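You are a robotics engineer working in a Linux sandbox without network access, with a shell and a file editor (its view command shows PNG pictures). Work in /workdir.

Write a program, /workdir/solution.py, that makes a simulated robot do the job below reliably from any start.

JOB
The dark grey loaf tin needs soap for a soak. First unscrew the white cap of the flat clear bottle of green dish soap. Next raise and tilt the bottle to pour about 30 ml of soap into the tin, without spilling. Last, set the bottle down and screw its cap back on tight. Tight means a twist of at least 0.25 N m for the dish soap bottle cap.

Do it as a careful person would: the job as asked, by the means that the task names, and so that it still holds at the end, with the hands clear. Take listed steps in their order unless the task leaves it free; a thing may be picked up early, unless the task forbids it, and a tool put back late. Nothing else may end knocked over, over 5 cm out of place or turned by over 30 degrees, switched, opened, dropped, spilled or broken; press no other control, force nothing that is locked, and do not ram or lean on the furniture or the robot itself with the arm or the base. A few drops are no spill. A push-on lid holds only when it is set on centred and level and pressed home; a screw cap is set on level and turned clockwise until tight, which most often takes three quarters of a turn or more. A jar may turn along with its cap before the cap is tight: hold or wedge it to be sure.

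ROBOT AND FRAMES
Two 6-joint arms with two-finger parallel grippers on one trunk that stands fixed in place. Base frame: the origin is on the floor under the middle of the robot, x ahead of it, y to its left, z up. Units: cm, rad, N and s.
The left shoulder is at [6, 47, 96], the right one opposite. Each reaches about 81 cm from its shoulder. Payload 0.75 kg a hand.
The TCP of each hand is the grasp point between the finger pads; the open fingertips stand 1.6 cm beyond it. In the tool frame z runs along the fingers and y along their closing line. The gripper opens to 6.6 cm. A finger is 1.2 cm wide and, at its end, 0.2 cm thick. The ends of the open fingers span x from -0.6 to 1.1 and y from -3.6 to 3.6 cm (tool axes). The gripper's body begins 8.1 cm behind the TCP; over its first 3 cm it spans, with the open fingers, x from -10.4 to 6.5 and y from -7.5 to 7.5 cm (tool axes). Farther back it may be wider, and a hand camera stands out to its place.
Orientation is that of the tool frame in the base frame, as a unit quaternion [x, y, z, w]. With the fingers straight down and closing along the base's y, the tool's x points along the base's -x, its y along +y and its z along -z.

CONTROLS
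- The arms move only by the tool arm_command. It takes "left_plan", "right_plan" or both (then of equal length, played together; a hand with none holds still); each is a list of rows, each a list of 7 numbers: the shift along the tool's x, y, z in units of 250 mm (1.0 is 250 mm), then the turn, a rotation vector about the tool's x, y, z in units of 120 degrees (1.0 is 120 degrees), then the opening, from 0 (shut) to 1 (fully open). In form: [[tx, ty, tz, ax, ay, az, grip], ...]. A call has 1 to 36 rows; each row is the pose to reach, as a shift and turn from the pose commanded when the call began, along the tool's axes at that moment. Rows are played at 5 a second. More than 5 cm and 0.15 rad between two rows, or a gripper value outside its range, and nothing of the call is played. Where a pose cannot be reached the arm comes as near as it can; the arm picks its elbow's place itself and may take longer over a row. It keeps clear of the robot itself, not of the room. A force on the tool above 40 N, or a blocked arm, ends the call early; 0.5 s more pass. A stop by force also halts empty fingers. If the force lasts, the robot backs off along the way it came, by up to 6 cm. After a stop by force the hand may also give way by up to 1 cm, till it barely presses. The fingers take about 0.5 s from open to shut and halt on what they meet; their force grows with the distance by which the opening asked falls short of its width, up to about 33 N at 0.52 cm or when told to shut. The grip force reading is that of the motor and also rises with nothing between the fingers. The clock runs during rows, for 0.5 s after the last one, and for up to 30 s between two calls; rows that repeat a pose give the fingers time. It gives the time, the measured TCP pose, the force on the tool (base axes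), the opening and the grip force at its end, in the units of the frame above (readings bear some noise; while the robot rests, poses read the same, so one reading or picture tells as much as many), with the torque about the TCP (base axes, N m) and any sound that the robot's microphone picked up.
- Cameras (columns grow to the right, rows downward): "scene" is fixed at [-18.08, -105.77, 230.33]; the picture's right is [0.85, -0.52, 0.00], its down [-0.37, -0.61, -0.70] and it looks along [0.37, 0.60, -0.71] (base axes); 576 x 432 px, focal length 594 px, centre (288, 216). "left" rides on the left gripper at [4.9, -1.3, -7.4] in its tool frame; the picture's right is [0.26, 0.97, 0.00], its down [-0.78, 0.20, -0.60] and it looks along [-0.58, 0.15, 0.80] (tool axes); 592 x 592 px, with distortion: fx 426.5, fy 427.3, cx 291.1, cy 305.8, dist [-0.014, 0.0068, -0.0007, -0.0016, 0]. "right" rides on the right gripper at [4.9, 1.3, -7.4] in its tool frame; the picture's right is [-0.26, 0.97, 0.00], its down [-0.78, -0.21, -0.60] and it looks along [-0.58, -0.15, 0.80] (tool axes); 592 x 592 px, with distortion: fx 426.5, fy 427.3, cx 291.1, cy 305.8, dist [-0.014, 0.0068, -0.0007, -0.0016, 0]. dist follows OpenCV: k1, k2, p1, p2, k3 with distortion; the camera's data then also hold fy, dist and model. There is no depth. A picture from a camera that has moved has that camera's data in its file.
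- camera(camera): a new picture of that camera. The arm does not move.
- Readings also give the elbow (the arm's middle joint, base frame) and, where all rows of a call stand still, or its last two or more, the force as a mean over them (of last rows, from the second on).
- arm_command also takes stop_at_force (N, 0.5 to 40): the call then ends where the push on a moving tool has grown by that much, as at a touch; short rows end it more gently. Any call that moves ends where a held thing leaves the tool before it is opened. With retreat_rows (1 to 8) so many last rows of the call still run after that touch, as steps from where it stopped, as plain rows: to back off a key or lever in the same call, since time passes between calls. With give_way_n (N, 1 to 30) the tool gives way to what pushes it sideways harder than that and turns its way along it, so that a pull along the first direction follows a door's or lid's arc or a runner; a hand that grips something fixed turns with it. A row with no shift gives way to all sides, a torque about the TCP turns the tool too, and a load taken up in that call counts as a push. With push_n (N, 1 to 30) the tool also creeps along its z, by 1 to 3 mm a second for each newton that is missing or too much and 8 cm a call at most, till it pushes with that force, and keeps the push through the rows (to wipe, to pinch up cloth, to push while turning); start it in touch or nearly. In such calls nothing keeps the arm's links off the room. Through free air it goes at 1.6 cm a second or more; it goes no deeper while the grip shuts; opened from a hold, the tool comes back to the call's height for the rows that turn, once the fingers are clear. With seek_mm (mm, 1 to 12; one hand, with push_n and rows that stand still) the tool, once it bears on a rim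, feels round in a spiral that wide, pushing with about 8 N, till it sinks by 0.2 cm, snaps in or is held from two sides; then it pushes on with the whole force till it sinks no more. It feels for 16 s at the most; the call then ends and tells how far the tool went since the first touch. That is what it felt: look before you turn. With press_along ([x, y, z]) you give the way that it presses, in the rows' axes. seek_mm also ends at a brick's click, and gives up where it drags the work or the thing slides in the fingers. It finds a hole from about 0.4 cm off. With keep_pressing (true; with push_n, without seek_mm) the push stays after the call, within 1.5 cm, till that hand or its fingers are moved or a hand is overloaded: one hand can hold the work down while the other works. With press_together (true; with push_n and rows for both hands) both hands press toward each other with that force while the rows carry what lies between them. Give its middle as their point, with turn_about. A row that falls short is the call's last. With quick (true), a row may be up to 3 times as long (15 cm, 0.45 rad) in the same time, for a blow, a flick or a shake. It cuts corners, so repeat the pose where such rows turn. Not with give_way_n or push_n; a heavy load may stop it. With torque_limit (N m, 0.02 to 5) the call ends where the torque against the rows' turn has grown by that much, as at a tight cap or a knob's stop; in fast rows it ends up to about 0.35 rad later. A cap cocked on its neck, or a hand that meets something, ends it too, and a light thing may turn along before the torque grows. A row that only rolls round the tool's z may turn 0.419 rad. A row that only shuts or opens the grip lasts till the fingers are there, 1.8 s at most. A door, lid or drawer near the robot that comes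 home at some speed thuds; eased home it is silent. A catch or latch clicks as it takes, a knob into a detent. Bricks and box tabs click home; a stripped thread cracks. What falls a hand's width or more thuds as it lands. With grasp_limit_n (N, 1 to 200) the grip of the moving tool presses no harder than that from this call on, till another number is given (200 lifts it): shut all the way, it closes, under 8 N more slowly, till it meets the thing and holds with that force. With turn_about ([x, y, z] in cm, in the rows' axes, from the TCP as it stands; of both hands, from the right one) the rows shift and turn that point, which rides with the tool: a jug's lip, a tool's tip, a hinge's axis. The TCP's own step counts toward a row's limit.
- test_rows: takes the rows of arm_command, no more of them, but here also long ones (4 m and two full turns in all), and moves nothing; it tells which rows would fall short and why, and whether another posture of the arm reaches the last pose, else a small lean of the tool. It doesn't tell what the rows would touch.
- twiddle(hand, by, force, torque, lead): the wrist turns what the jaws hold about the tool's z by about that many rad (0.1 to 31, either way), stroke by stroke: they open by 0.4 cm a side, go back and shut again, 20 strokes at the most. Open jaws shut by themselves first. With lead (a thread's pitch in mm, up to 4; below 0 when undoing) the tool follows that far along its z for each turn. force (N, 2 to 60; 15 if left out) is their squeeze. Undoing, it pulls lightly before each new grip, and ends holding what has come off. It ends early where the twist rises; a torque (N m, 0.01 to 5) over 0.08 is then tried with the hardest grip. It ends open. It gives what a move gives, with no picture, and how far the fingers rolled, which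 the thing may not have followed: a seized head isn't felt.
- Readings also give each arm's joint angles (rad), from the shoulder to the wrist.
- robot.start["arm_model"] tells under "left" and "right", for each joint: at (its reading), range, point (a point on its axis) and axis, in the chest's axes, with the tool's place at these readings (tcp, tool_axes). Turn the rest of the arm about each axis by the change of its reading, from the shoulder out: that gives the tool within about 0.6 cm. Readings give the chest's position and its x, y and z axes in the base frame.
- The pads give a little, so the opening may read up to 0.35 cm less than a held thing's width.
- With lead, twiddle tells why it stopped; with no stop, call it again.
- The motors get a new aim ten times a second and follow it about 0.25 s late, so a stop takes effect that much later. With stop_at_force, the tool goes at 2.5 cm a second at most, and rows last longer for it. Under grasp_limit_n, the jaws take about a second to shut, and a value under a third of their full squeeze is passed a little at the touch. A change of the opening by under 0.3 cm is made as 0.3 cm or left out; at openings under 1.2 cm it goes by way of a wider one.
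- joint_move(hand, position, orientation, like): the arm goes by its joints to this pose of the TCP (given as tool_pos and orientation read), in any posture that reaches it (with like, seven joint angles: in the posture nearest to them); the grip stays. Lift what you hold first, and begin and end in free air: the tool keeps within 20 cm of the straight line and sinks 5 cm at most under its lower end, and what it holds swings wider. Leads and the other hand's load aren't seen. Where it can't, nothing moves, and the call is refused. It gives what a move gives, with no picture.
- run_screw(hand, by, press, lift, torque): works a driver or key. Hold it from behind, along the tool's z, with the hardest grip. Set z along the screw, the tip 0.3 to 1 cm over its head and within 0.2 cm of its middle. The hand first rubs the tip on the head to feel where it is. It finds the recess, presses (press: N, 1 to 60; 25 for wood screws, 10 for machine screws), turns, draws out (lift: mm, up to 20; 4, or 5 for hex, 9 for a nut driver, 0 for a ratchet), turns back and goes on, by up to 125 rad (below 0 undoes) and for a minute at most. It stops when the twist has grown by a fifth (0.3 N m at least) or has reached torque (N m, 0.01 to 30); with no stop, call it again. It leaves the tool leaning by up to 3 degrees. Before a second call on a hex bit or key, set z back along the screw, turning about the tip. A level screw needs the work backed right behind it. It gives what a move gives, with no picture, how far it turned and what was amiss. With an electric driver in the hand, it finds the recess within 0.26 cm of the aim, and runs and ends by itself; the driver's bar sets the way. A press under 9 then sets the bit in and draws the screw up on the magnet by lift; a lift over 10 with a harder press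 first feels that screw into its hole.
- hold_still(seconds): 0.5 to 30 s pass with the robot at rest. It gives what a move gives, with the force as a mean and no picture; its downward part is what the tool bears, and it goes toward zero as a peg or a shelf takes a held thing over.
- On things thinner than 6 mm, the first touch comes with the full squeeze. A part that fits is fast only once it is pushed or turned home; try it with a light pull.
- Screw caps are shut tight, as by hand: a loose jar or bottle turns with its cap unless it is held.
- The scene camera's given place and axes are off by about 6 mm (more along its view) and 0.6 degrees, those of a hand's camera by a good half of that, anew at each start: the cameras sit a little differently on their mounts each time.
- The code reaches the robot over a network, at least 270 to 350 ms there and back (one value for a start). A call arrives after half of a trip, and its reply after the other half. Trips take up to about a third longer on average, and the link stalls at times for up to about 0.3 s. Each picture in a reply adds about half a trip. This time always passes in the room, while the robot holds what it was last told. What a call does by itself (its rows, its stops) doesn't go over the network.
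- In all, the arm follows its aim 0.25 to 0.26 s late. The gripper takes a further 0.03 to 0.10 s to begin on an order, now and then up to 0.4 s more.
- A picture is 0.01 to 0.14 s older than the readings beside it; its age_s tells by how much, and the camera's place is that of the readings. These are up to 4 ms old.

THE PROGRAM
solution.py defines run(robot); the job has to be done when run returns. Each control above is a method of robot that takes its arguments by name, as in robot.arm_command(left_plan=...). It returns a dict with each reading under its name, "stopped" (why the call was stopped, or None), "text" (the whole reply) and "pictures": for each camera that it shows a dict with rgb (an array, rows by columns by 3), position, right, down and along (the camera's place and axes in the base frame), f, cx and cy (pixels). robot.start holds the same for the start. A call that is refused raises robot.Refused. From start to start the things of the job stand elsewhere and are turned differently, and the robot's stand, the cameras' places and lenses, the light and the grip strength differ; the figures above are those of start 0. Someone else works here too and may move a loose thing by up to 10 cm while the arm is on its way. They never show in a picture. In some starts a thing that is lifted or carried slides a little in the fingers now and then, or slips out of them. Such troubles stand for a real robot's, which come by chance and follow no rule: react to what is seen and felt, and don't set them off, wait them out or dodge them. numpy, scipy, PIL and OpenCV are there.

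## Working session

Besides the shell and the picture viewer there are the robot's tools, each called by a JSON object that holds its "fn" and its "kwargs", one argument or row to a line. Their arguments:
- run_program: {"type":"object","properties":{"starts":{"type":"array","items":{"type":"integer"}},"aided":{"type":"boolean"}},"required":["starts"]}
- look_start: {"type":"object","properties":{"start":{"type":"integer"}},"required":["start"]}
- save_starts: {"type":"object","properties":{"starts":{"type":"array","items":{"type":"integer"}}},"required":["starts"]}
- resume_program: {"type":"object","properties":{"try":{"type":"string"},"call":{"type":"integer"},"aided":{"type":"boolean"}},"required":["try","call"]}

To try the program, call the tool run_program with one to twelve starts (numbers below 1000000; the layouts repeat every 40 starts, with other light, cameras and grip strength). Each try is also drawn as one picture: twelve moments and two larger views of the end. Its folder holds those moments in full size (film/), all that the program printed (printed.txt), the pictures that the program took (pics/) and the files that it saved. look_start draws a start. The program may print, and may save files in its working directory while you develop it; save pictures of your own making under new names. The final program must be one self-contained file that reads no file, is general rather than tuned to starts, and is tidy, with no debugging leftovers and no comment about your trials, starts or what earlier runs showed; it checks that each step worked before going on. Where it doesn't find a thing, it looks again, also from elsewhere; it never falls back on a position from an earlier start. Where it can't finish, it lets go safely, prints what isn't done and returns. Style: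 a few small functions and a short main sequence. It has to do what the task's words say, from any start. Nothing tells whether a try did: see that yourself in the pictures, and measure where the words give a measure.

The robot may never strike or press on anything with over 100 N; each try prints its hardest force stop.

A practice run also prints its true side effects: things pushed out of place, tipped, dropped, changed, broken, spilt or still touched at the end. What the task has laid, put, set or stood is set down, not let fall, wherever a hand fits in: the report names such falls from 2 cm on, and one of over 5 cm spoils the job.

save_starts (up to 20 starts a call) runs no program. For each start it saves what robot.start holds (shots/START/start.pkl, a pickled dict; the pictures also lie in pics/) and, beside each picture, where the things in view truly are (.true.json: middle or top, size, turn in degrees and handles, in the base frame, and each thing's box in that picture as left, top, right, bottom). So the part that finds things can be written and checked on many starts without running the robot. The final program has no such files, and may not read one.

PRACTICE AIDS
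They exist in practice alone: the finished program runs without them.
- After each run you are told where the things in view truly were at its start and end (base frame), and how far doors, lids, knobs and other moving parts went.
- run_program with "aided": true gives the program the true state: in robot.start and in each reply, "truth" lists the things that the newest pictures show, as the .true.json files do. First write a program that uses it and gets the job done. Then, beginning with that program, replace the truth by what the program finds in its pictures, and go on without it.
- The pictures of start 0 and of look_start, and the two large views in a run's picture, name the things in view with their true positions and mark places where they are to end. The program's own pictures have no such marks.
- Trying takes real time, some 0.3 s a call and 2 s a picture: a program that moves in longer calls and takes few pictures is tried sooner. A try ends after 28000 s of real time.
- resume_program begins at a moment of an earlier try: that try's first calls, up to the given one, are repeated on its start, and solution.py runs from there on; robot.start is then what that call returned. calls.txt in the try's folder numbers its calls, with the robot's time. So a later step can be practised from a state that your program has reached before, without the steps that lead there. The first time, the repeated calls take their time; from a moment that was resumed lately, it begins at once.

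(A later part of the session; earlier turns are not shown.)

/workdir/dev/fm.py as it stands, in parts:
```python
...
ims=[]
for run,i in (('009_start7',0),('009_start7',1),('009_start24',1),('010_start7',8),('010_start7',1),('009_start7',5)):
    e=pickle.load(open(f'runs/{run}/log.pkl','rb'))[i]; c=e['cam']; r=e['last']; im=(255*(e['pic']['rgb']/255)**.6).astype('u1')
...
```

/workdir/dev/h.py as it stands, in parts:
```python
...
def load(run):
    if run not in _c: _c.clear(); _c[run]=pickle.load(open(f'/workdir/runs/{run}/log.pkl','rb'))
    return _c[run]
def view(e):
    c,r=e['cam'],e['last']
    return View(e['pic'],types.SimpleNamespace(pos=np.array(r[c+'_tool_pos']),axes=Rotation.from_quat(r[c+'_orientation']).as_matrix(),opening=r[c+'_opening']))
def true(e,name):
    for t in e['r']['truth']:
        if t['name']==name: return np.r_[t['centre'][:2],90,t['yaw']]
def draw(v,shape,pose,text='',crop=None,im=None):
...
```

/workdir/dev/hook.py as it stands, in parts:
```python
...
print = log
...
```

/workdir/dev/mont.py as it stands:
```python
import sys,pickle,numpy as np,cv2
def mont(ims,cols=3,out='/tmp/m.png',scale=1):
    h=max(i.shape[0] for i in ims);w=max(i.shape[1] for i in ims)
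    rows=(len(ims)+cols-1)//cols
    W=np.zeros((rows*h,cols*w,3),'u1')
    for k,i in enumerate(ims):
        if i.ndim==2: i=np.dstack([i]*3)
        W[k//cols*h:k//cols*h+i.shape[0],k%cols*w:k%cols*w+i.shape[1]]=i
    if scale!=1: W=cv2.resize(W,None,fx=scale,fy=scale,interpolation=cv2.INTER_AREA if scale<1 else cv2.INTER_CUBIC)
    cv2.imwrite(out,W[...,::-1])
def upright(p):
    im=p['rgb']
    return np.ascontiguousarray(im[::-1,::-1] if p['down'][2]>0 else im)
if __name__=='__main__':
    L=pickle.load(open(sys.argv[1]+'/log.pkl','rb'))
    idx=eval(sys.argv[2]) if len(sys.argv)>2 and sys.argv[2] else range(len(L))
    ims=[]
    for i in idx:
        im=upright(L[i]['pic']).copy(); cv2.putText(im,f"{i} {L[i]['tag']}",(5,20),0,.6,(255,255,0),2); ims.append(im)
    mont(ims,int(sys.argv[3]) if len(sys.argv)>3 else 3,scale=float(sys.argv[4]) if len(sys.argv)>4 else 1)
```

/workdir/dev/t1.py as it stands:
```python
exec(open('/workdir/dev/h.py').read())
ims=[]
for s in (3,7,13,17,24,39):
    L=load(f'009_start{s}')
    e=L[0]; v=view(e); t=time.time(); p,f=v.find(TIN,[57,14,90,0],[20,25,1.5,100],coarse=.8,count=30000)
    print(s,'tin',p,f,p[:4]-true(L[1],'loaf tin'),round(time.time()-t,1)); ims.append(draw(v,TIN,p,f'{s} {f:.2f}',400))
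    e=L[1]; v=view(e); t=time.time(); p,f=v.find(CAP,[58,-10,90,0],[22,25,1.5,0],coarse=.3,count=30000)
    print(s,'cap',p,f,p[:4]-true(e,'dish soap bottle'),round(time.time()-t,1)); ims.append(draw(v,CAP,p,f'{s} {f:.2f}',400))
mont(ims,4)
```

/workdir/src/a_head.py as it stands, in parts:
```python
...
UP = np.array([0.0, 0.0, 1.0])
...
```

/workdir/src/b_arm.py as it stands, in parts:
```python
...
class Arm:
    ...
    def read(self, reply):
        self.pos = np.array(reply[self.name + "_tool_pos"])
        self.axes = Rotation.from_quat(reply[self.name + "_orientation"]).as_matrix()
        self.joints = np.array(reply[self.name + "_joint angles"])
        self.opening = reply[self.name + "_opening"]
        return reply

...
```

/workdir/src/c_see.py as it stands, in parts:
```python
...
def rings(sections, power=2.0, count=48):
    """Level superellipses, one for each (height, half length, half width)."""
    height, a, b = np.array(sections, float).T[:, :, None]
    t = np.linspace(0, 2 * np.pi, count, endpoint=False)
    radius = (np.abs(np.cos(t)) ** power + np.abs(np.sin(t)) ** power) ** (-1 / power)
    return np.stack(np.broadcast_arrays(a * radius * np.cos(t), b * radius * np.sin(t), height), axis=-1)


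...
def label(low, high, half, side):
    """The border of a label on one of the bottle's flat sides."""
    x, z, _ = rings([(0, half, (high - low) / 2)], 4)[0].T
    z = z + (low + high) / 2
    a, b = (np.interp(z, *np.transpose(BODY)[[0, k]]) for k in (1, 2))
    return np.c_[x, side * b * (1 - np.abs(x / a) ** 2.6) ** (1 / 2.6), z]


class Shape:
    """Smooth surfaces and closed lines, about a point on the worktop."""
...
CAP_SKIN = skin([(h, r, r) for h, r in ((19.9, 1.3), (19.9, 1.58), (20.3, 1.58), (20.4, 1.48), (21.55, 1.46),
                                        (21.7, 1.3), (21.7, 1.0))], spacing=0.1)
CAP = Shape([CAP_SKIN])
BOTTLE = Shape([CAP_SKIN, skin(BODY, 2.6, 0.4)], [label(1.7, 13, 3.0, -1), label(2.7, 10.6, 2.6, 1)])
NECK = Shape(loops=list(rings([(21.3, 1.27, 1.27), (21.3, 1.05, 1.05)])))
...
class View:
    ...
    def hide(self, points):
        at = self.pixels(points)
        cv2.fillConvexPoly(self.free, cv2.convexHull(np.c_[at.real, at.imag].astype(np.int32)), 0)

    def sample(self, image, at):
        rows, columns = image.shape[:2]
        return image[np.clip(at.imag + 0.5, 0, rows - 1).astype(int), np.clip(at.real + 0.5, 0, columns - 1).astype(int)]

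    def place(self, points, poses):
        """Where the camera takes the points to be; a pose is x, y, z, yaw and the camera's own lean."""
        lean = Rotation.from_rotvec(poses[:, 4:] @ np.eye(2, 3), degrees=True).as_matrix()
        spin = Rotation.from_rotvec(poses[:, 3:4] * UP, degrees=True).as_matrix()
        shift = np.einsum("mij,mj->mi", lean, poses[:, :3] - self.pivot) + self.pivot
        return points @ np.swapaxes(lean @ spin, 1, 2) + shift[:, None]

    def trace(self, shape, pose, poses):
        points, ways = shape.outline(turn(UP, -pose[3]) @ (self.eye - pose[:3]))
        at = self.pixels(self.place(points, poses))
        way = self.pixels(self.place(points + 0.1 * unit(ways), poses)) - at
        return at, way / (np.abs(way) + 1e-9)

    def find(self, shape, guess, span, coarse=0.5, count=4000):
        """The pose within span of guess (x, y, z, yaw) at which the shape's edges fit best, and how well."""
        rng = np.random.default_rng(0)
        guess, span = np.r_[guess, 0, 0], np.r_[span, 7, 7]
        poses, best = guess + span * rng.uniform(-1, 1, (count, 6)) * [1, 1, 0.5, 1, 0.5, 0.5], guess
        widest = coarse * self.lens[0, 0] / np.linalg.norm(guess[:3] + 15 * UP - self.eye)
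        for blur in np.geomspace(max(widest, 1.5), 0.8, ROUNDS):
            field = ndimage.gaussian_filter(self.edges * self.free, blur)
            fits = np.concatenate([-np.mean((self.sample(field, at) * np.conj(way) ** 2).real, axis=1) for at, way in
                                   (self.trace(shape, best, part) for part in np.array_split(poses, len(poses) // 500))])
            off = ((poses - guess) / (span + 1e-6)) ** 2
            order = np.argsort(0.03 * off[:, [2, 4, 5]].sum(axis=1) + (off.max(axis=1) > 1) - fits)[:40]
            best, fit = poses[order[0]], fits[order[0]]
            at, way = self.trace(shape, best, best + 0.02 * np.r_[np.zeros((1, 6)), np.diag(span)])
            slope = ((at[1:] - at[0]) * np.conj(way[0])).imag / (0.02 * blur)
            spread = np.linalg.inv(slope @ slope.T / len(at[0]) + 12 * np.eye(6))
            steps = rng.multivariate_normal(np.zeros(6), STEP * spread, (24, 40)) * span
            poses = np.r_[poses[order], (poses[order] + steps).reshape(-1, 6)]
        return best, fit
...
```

View /tmp/m.png

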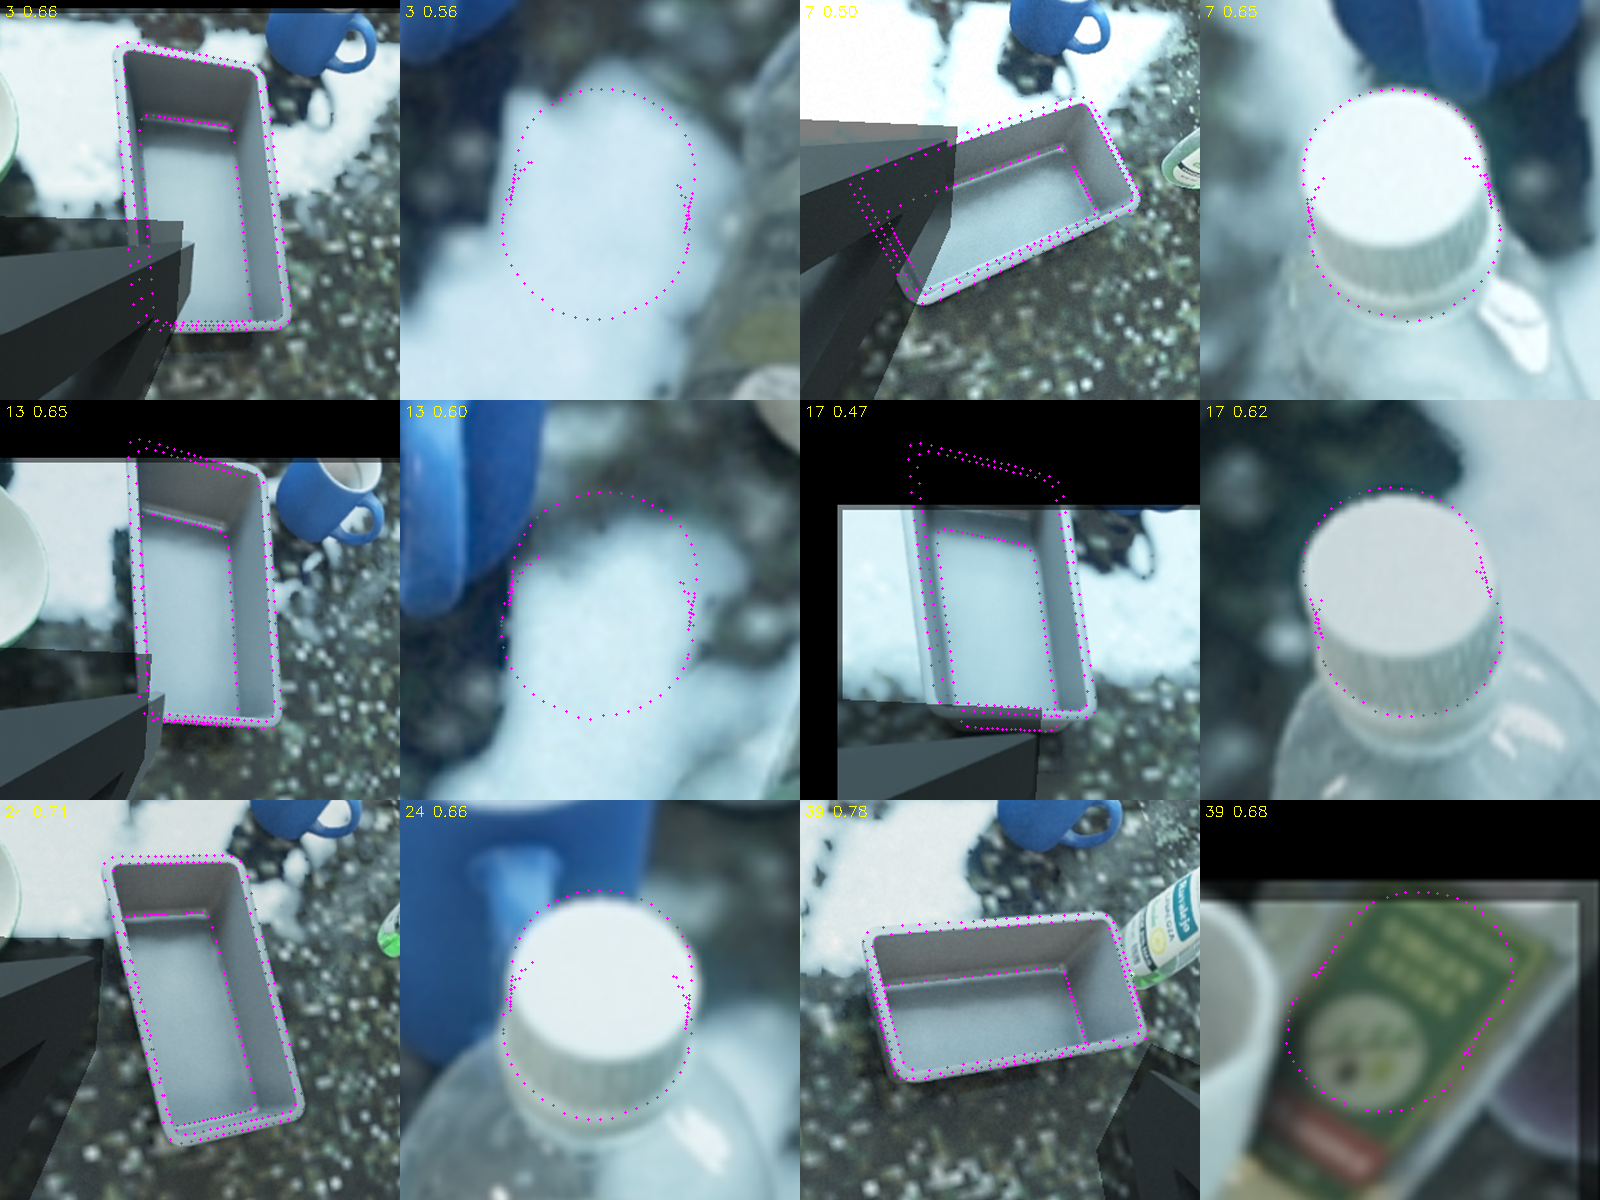

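```bash
cd /workdir && python3 - <<'E'
import re
s=open('src/c_see.py').read()
s=s.replace("CAP = Shape([CAP_SKIN])","CAP_RIM = rings([(21.62, 1.42, 1.42)])[0]\nCAP = Shape([CAP_SKIN], [CAP_RIM])")
s=s.replace("[label(1.7, 13, 3.0, -1),","[CAP_RIM, label(1.7, 13, 3.0, -1),")
open('src/c_see.py','w').write(s)
E
cat > dev/t2.py <<'E'
exec(open('/workdir/dev/h.py').read())
ims=[]
for s in (3,7,13,17,24,39):
    L=load(f'009_start{s}')
    e=L[1]; v=view(e); t=time.time(); R=[v.find(BOTTLE,[58,-10,90,y],[22,25,1.5,30],coarse=.3,count=20000) for y in range(0,360,45)]
    T=true(e,'dish soap bottle'); print(s,T,[(round(f,2),round(np.linalg.norm((p-T)[:2] if 0 else p[:2]-T[:2])),round(p[3])) for p,f in R],round(time.time()-t,1))
    p,f=max(R,key=lambda r:r[1]); ims.append(draw(v,BOTTLE,p,f'{s} {f:.2f}',500))
mont(ims,3)
E
python3 dev/t2.py | sed 's/np.float64//g'
```

```text
3 [ 67.7 -16.9  90.  115. ] [((0.33), 8, 27), ((0.34), 9, 28), ((0.62), 2, 111), ((0.62), 1, 113), ((0.38), 11, 198), ((0.38), 10, 199), ((0.54), 1, 282), ((0.55), 1, 293)] 6.1
7 [  53.5   -7.5   90.  -102. ] [((0.45), 3, 29), ((0.57), 2, 73), ((0.57), 3, 73), ((0.43), 2, 116), ((0.46), 3, 209), ((0.6), 2, 255), ((0.6), 2, 256), ((0.42), 3, 285)] 6.1
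13 [ 66.8 -20.9  90.  102. ] [((0.41), 8, 24), ((0.41), 8, 27), ((0.56), 1, 100), ((0.53), 1, 106), ((0.41), 7, 204), ((0.41), 8, 204), ((0.53), 3, 269), ((0.52), 2, 288)] 6.4
17 [ 55.1  -4.9  90.  -15. ] [((0.57), 1, -13), ((0.27), 7, 16), ((0.4), 1, 117), ((0.52), 1, 165), ((0.52), 1, 169), ((0.29), 7, 195), ((0.42), 1, 298), ((0.55), 2, 344)] 6.3
24 [ 57.6 -14.1  90.  131. ] [((0.54), 3, -30), ((0.41), 9, 54), ((0.54), 1, 120), ((0.61), 1, 130), ((0.54), 2, 151), ((0.42), 9, 234), ((0.55), 2, 300), ((0.58), 1, 315)] 6.1
39 [ 56.1 -20.4  90.  165. ] [((0.57), 1, -13), ((0.52), 2, 15), ((0.36), 1, 117), ((0.55), 1, 162), ((0.56), 1, 163), ((0.49), 2, 205), ((0.36), 1, 299), ((0.54), 1, 345)] 6.0
```

View /tmp/m.png

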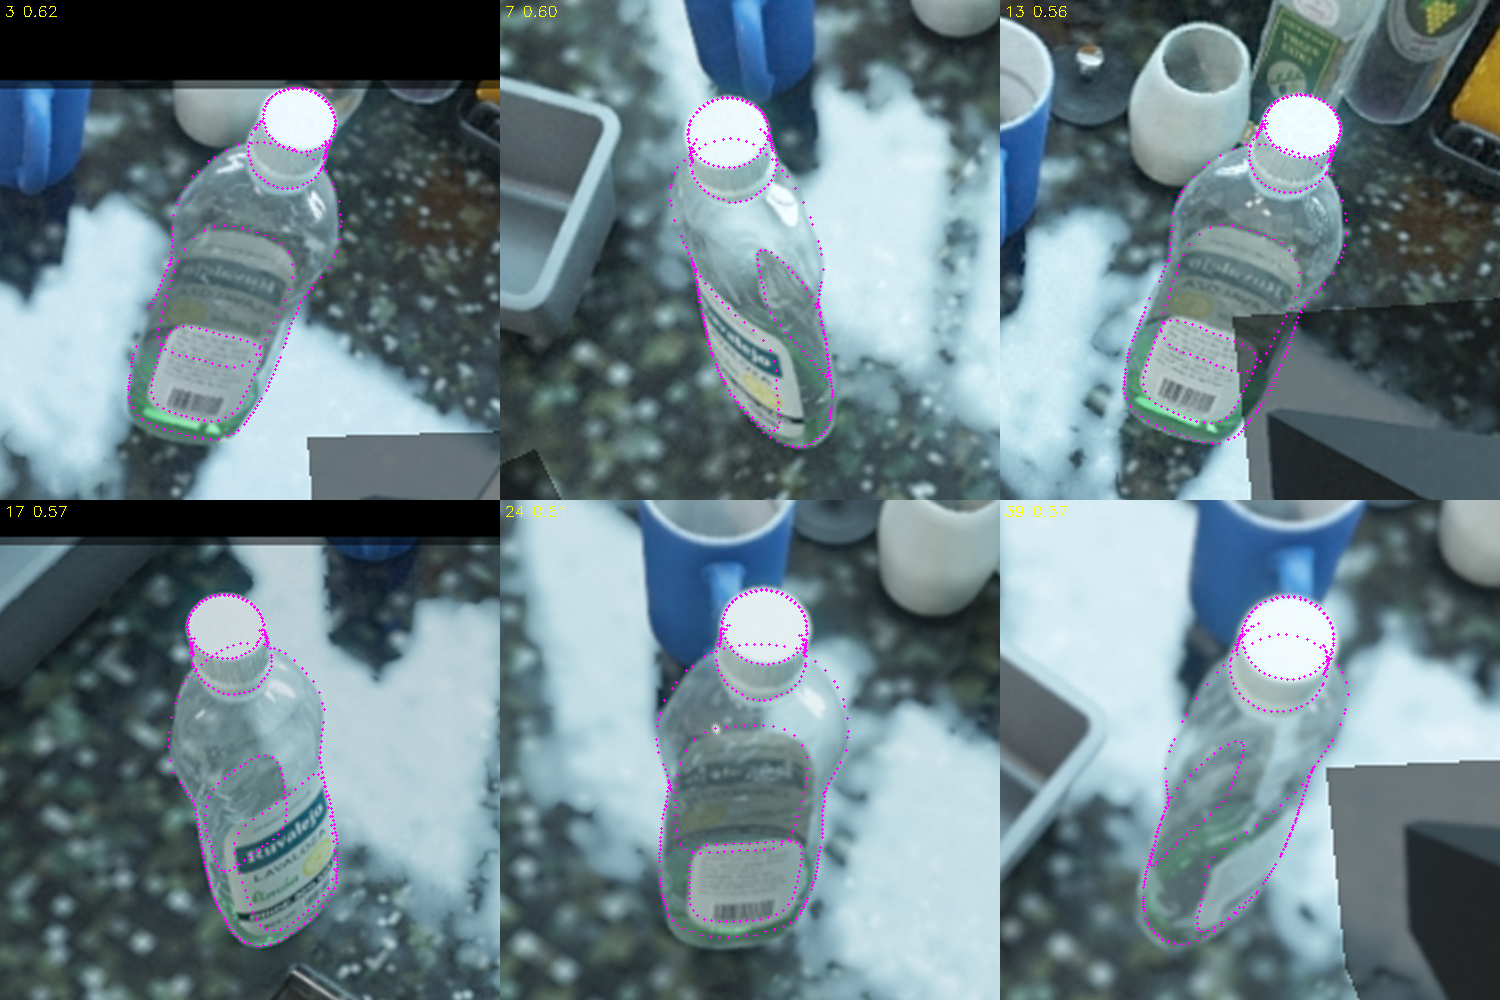

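```bash
cd /workdir && cat > dev/t3.py <<'E'
exec(open('/workdir/dev/h.py').read())
ims=[]; rng=np.random.default_rng(1)
for s in (3,7,13,17,24,39):
    L=load(f'009_start{s}')
    for i in (2,3,4):
        e=L[i]; v=view(e); T=true(e,'dish soap bottle'); g=T+np.r_[rng.uniform(-1.5,1.5,2),0,5]
        o=''
        for sh in (CAP,BOTTLE):
            p,f=v.find(sh,g,[3,3,1.5,10*(sh is BOTTLE)],coarse=.25,count=8000)
            o+=f' | {f:.2f} {p[:4]-T} {p[4:]}'
        print(s,i,o); ims.append(draw(v,sh,p,f'{s} {i} {f:.2f}'))
mont(ims,6,scale=.55)
E
python3 dev/t3.py | sed 's/np.float64//g'
```

```text
3 2  | 0.49 [2.4  0.46 0.02 5.  ] [ 3.33 -6.69] | 0.20 [-0.53 -0.58  0.43  2.43] [ 3.09 -0.31]
3 3  | 0.58 [-0.15 -0.34  0.72  5.  ] [1.57 1.09] | 0.26 [-0.53 -0.46  0.63 14.77] [1.29 2.32]
3 4  | 0.46 [-0.18 -0.13 -0.56  5.  ] [-1.67 -2.64] | 0.17 [0.48 0.08 0.03 0.23] [-0.04 -1.29]
7 2  | 0.44 [ 3.8   2.14 -0.15  5.  ] [-2.26 -6.35] | 0.16 [ 3.38  0.76  0.11 -4.6 ] [ 0.86 -2.6 ]
7 3  | 0.61 [-0.33 -1.26 -0.19  5.  ] [-3.5   2.65] | 0.26 [-0.12 -1.13 -0.13 -4.18] [-2.15  2.37]
7 4  | 0.34 [-2.2  -0.74 -0.98  5.  ] [-2.78  1.26] | 0.13 [-2.21 -0.88  0.28 -1.27] [ 0.62 -1.64]
13 2  | 0.36 [-2.68  3.82 -0.56  5.  ] [ 0.4  -3.82] | 0.21 [ 0.47 -0.25 -0.6  -1.88] [-0.62  0.68]
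13 3  | 0.50 [ 0.94 -0.11  0.3   5.  ] [-5.06  6.95] | 0.21 [ 1.11 -0.1  -0.24  0.15] [-0.24  2.48]
13 4  | 0.63 [ 0.95 -0.01 -0.51  5.  ] [ 0.79 -0.37] | 0.26 [ 1.18  0.01 -0.35  0.26] [-0.46 -1.23]Traceback (most recent call last):
  File "/workdir/dev/t3.py", line 6, in <module>
    e=L[i]; v=view(e); T=true(e,'dish soap bottle'); g=T+np.r_[rng.uniform(-1.5,1.5,2),0,5]
      ~^^^
IndexError: list index out of range
```

View /tmp/m.png

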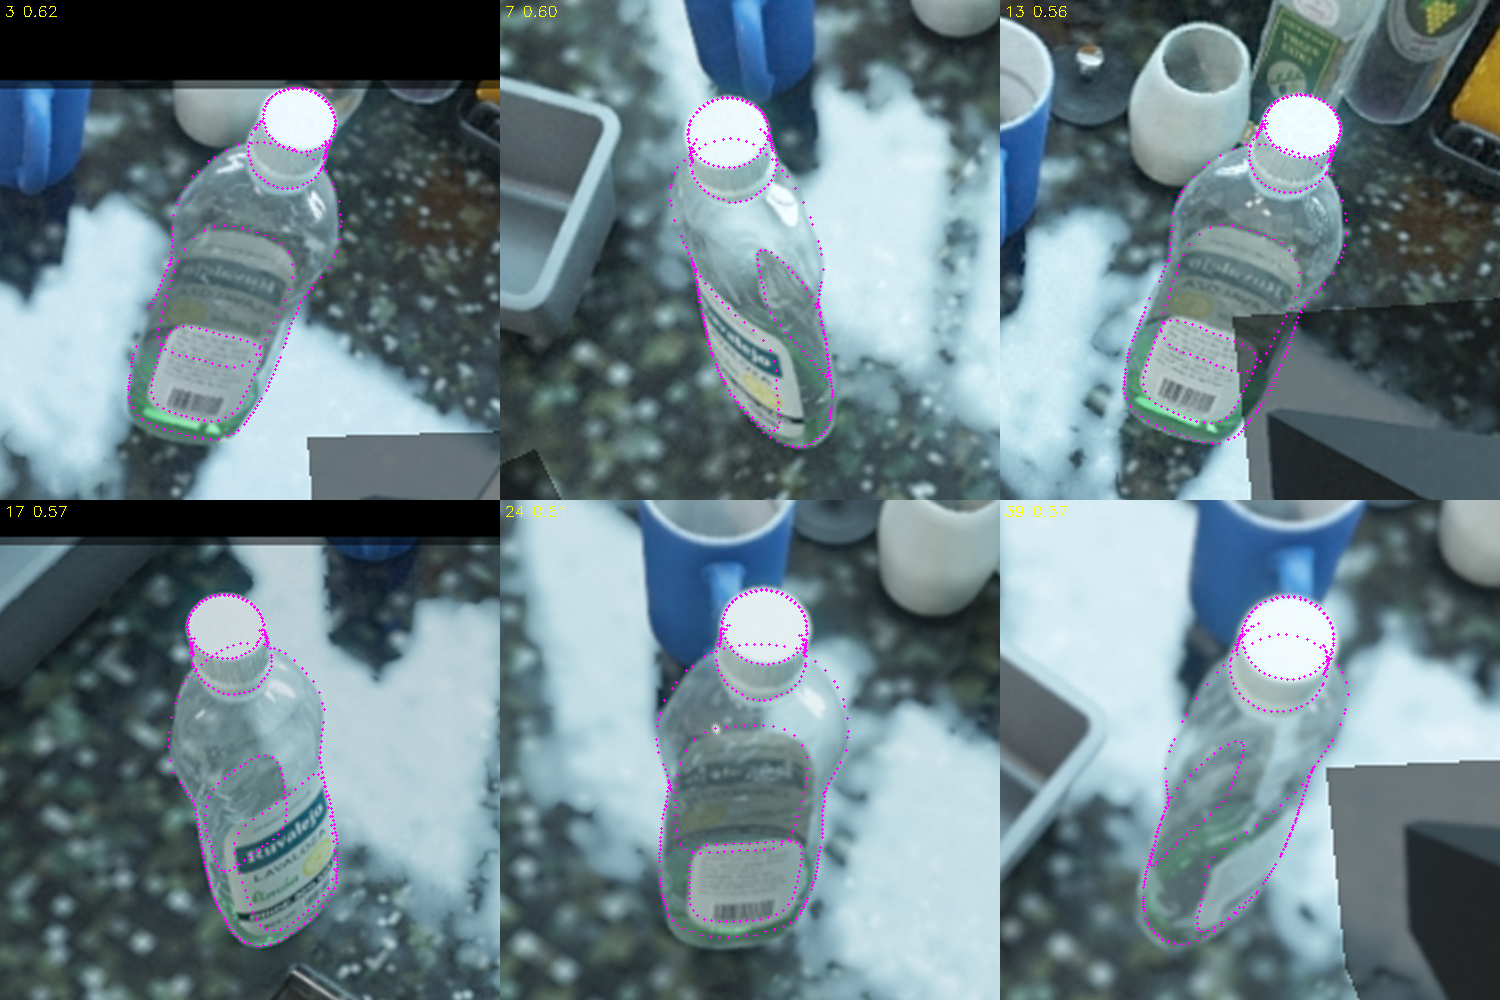

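```bash
cd /workdir && python3 - <<'E'
s=open('src/c_see.py').read()
a=s.index("    def find(self")
s=s[:a]+'''    def match(self, shape, pose, poses, field):
        """For each pose, how well the picture's edges follow the outline, and what share of it is in view."""
        at, way = self.trace(shape, pose, poses)
        return -np.mean((self.sample(field, at) * np.conj(way) ** 2).real, axis=1), self.sample(self.free, at).mean(axis=1)

    def find(self, shape, guess, span, coarse=0.5, count=4000):
        """The pose within span of guess (x, y, z, yaw) at which the shape's edges fit best, and how well."""
        rng = np.random.default_rng(0)
        guess, span = np.r_[guess, 0, 0], np.r_[span, 7, 7]
        poses, best = guess + span * rng.uniform(-1, 1, (count, 6)) * [1, 1, 0.5, 1, 0.5, 0.5], guess
        widest = coarse * self.lens[0, 0] / np.linalg.norm(guess[:3] + 15 * UP - self.eye)
        for blur in np.geomspace(max(widest, 1.5), 0.8, ROUNDS):
            field = ndimage.gaussian_filter(self.edges * self.free, blur)
            fits, seen = np.hstack([self.match(shape, best, part, field)
                                    for part in np.array_split(poses, len(poses) // 500)])
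            off = ((poses - guess) / (span + 1e-6)) ** 2
            cost = 0.03 * off[:, [2, 4, 5]].sum(axis=1) + (off.max(axis=1) > 1) - fits / (seen + 0.3)
            order = np.argsort(cost)[:40]
            best, fit = poses[order[0]], fits[order[0]] / max(seen[order[0]], 0.4)
            at, way = self.trace(shape, best, best + 0.02 * np.r_[np.zeros((1, 6)), np.diag(span)])
            slope = (((at[1:] - at[0]) * np.conj(way[0])).imag / (0.02 * blur))[:, self.sample(self.free, at[0]) > 0]
            spread = np.linalg.inv(slope @ slope.T / max(slope.shape[1], 1) + 12 * np.eye(6))
            steps = rng.multivariate_normal(np.zeros(6), STEP * spread, (24, 40)) * span
            poses = np.r_[poses[order], (poses[order] + steps).reshape(-1, 6)]
        return best, fit
EPS, ROUNDS, STEP = 3.0, 10, 0.3
'''
open('src/c_see.py','w').write(s)
E
cat > dev/t3.py <<'E'
exec(open('/workdir/dev/h.py').read())
ims=[]; rng=np.random.default_rng(1)
for s in (7,24):
    L=load(f'009_start{s}')
    for i in (8,9,10,11,12,13,14):
        e=L[i]; v=view(e); T=true(e,'dish soap bottle'); o=''
        for k in range(3):
            g=T+np.r_[rng.uniform(-1.5,1.5,2),0,rng.uniform(-10,10)]
            p,f=v.find(BOTTLE,g,[3,3,1.5,20],coarse=.25,count=8000)
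            o+=f' | {f:.2f} {p[:4]-T} {p[4:]}'
        print(s,i,o); ims.append(draw(v,BOTTLE,p,f'{s} {i} {f:.2f}'))
mont(ims,5,scale=.66)
E
python3 dev/t3.py | sed 's/np.float64//g'
```

```text
7 8  | 0.48 [ 0.26 -1.5  -0.26 -2.35] [-1.05 -0.42] | 0.48 [ 0.08 -1.73 -0.24 -5.6 ] [-1.84  0.4 ] | 0.49 [ 0.08 -1.76 -0.24 -5.98] [-1.99  0.43]
7 9  | 0.54 [-0.68  0.71  0.13 -0.4 ] [0.07 2.35] | 0.54 [-0.77  0.77  0.1  -0.1 ] [-0.16  2.13] | 0.56 [-0.92  0.92  0.24  0.8 ] [-0.4   2.01]
7 10  | 0.54 [-0.47  0.81  0.5   1.26] [-0.18  1.8 ] | 0.55 [-0.45  0.8   0.54  0.91] [0.02 1.99] | 0.53 [-0.35  0.76  0.34  0.37] [0.02 2.09]
7 11  | 0.50 [-0.3   0.73  0.37 -0.23] [-0.21  1.93] | 0.50 [-0.27  0.7   0.26 -0.85] [0.03 2.07] | 0.50 [-0.26  0.71  0.32 -0.49] [-0.13  2.1 ]
7 12  | 0.45 [-0.25  0.64  0.14  0.68] [0.07 1.93] | 0.45 [-0.31  0.67  0.22 -0.96] [-0.38  1.78] | 0.45 [-0.26  0.64  0.14  1.33] [0.08 2.04]
7 13  | 0.53 [ 0.22 -1.56 -0.28 -4.47] [-1.51 -1.06] | 0.53 [  0.35  -1.59  -0.54 -15.31] [-1.17 -2.1 ] | 0.54 [ 0.14 -1.71 -0.51 -3.91] [-1.41 -1.3 ]
7 14  | 0.46 [ 0.85 -0.38  0.81  7.29] [-2.9   1.24] | 0.50 [ 0.26 -1.53 -0.58 -5.58] [-1.16 -0.75] | 0.45 [ 0.46 -1.02  0.11 -0.35] [-4.09  1.48]
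24 8  | 0.50 [ 2.11 -1.66 -1.12 -1.94] [-0.42  2.26] | 0.49 [ 2.07 -1.7  -1.16  1.25] [-0.47  2.28] | 0.48 [ 2.1  -1.64 -1.24 -2.53] [-0.13  1.97]
24 9  | 0.61 [-0.3   0.7   0.37 -2.78] [ 0.12 -0.64] | 0.61 [-0.42  0.86  0.41 -2.46] [-0.29 -0.89] | 0.60 [-0.27  0.7   0.34 -1.2 ] [ 0.05 -0.57]
24 10  | 0.59 [ 0.08  0.36  0.53 -1.46] [ 0.37 -0.58] | 0.58 [ 0.04  0.38  0.68 -1.45] [ 0.41 -0.56] | 0.59 [ 0.05  0.37  0.63 -0.84] [ 0.43 -0.63]
24 11  | 0.54 [0.15 0.28 0.49 4.68] [ 0.85 -0.67] | 0.53 [0.15 0.25 0.46 3.18] [ 0.81 -0.67] | 0.54 [0.14 0.27 0.49 4.16] [ 0.88 -0.65]
24 12  | 0.46 [0.2  0.22 0.27 1.83] [ 0.95 -0.53] | 0.46 [0.15 0.27 0.37 1.97] [ 0.74 -0.8 ] | 0.45 [0.18 0.26 0.32 2.54] [ 0.88 -0.6 ]
24 13  | 0.46 [  2.36  -1.43   0.46 -11.77] [ 1.91 -0.79] | 0.40 [ 1.67 -2.17  0.32 -5.56] [0.35 1.51] | 0.45 [  2.27  -1.57   0.38 -12.02] [ 1.88 -0.27]
24 14  | 0.46 [ 2.06 -1.2  -0.54 -2.75] [-0.31  3.1 ] | 0.46 [ 2.08 -1.19 -0.59 -2.8 ] [-0.22  2.95] | 0.46 [ 2.05 -1.2  -0.58 -3.18] [-0.24  2.88]
```

View /tmp/m.png

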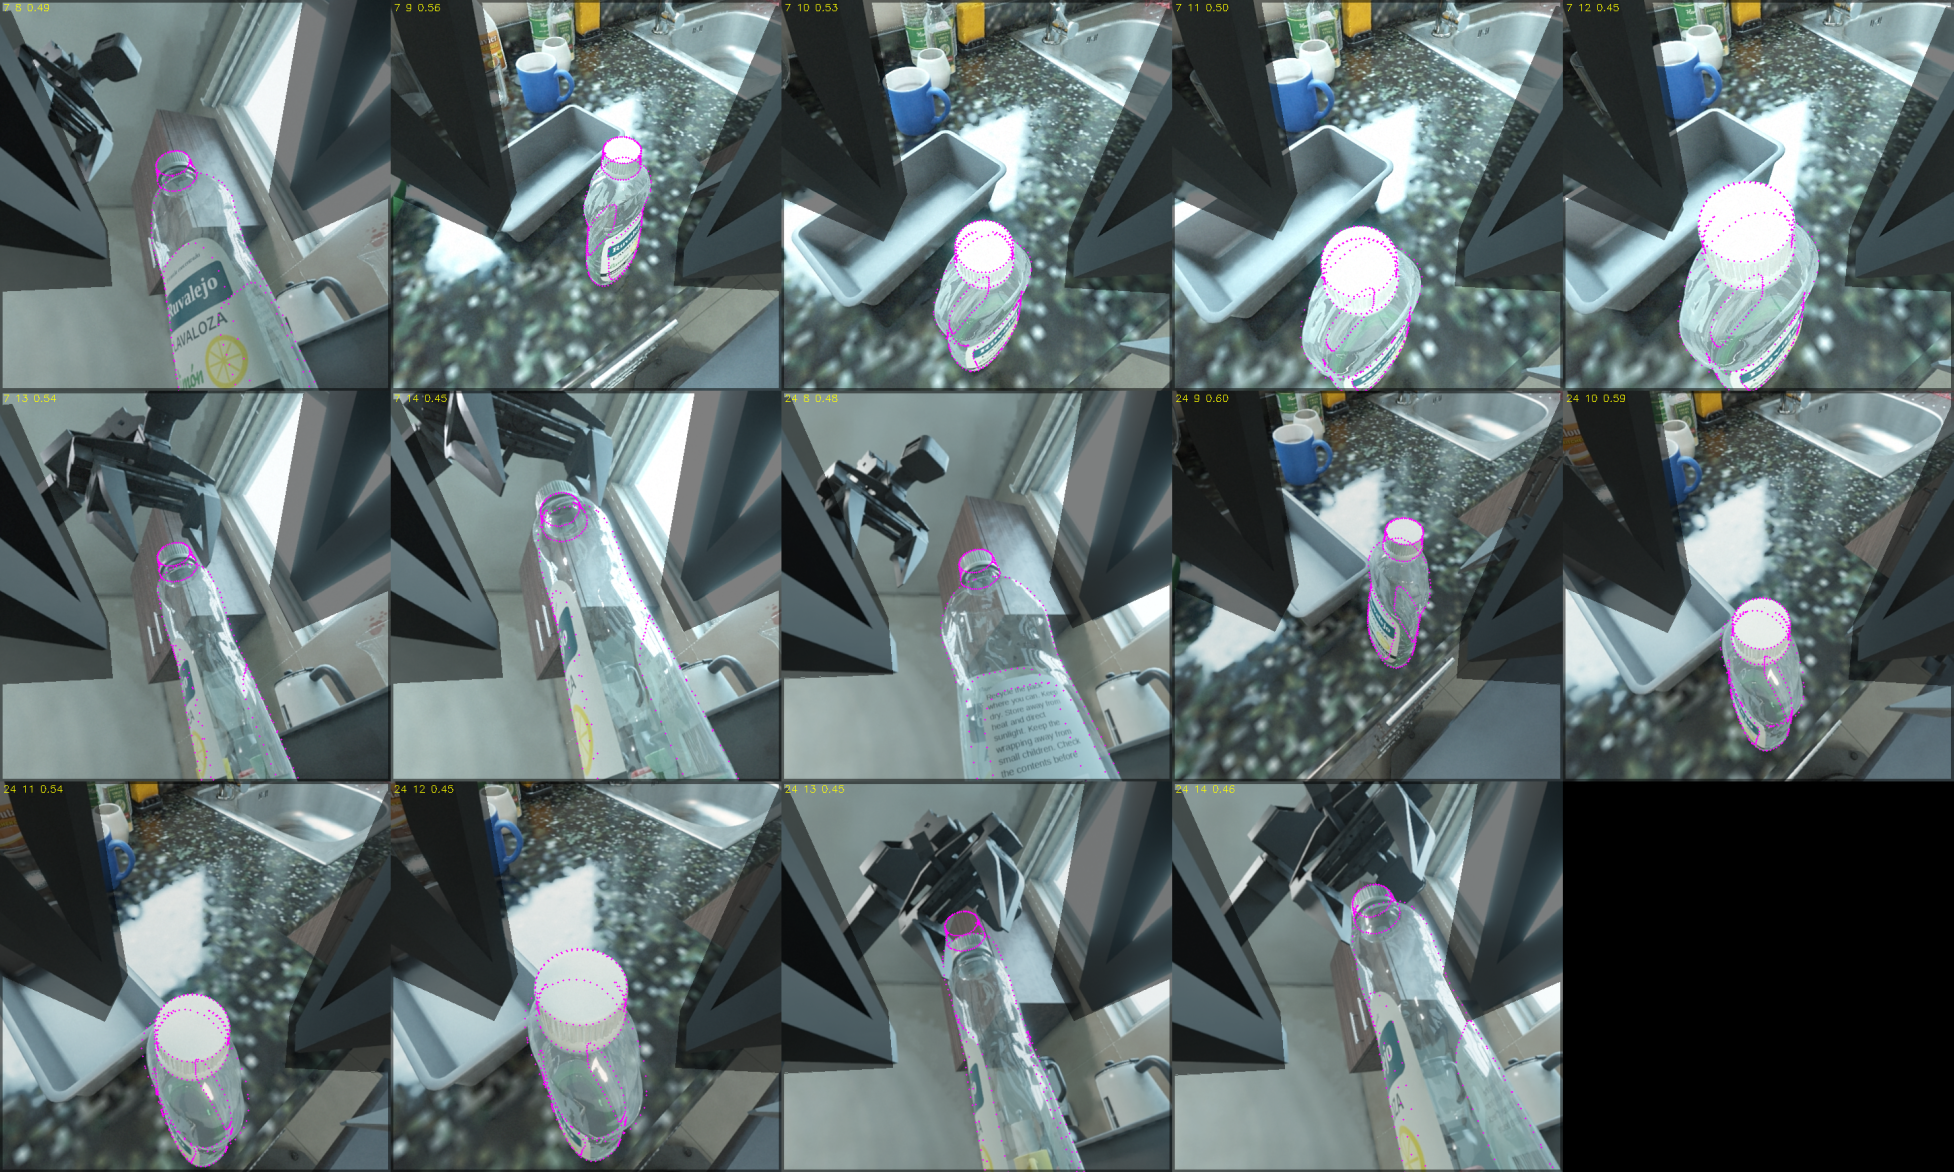

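```bash
cd /workdir && cat > dev/t4.py <<'E'
exec(open('/workdir/dev/h.py').read())
ims=[]; rng=np.random.default_rng(1)
OPEN=Shape([BOTTLE.skins[1]],NECK.loops)
L=load('010_start7')
for i in (1,5,6,8,9):
    e=L[i]; v=view(e); T=true(e,'dish soap bottle'); C=[t for t in e['r']['truth'] if 'cap' in t['name']][0]['centre']
    p,f=v.find(CAP,np.r_[v.pivot-22*UP,0],[1,1,1.2,0],coarse=.15); c=v.place(np.array([[0,0,20.8]]),p[None])[0,0]
    print(i,'cap',round(f,2),p,'centre-tcp',c-v.pivot,'true-tcp',C-v.pivot); ims.append(draw(v,CAP,p,f'{i} {f:.2f}',450))
    v.hide(v.place(CAP_SKIN[0].reshape(-1,3),p[None])[0])
    if i<6: continue
    for sh in (NECK,OPEN):
        o=''
        for k in range(3):
            g=T+np.r_[rng.uniform(-1,1,2),0,rng.uniform(-5,5)]
            p,f=v.find(sh,g,[2,2,1,10],coarse=.15,count=8000)
            o+=f' | {f:.2f} {p[:4]-T} {p[4:]}'
        print(i,o); ims.append(draw(v,sh,p,f'{i} {f:.2f}',450))
mont(ims,4)
E
python3 dev/t4.py | sed 's/np.float64//g'
```

```text
1 cap 0.56 [33.69 17.57 90.32  0.    0.75 -0.57] centre-tcp [ 0.44 -0.05 -1.61] true-tcp [ 0.13 -0.74 -1.94]
5 cap 0.5 [33.72 17.5  90.63  0.   -0.61 -0.96] centre-tcp [ 0.42 -0.32 -1.54] true-tcp [ 0.07 -0.8  -1.78]
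6 cap 0.63 [33.1  17.84 93.7   0.   -0.11 -0.42] centre-tcp [-0.33  0.05 -1.5 ] true-tcp [ 0.06 -0.68 -1.8 ]
6  | 0.33 [ 1.98 -0.31  0.47 -5.1 ] [-0.6  -1.46] | 0.36 [ 2.52 -0.54  0.07 -7.41] [-0.03  0.68] | 0.36 [ 2.62 -0.5   0.01  8.4 ] [-0.95  1.24]
6  | 0.60 [-0.5   0.63 -0.02 -2.92] [0.08 1.14] | 0.61 [-0.48  0.64 -0.12 -3.04] [0.07 1.29] | 0.61 [-0.53  0.63  0.05 -2.69] [0.08 1.08]
8 cap 0.65 [34.93 15.44 93.47  0.    0.66  1.36] centre-tcp [-0.38  0.1  -1.54] true-tcp [-0.07 -0.76 -1.92]
8  | 0.55 [-0.83  0.77  0.34 -1.93] [-0.07  0.52] | 0.56 [-0.74  0.65  0.17 11.41] [1.52 1.65] | 0.56 [-0.72  0.7   0.22 -2.8 ] [0.79 2.19]
8  | 0.55 [-1.02  0.71  0.21  1.29] [ 0.42 -2.12] | 0.56 [-0.96  0.71  0.29  4.29] [ 0.65 -1.3 ] | 0.55 [-1.03  0.76  0.34 -4.48] [-0.14 -2.33]
9 cap 0.61 [34.2  16.21 92.44  0.    1.33 -0.01] centre-tcp [-0.46  0.14 -1.59] true-tcp [-0.06 -0.61 -1.83]
9  | 0.56 [-0.93  0.8   0.23 -1.76] [0.84 1.3 ] | 0.56 [-1.    0.84  0.21  3.64] [ 0.21 -0.17] | 0.56 [-0.93  0.85  0.3  -2.04] [0.11 1.51]
9  | 0.58 [-1.1   0.92  0.1  -1.39] [-1.34 -2.35] | 0.58 [-1.12  0.94  0.23 -0.64] [-1.44 -2.32] | 0.58 [-1.1   0.9   0.2  -1.31] [-1.06 -2.37]
```

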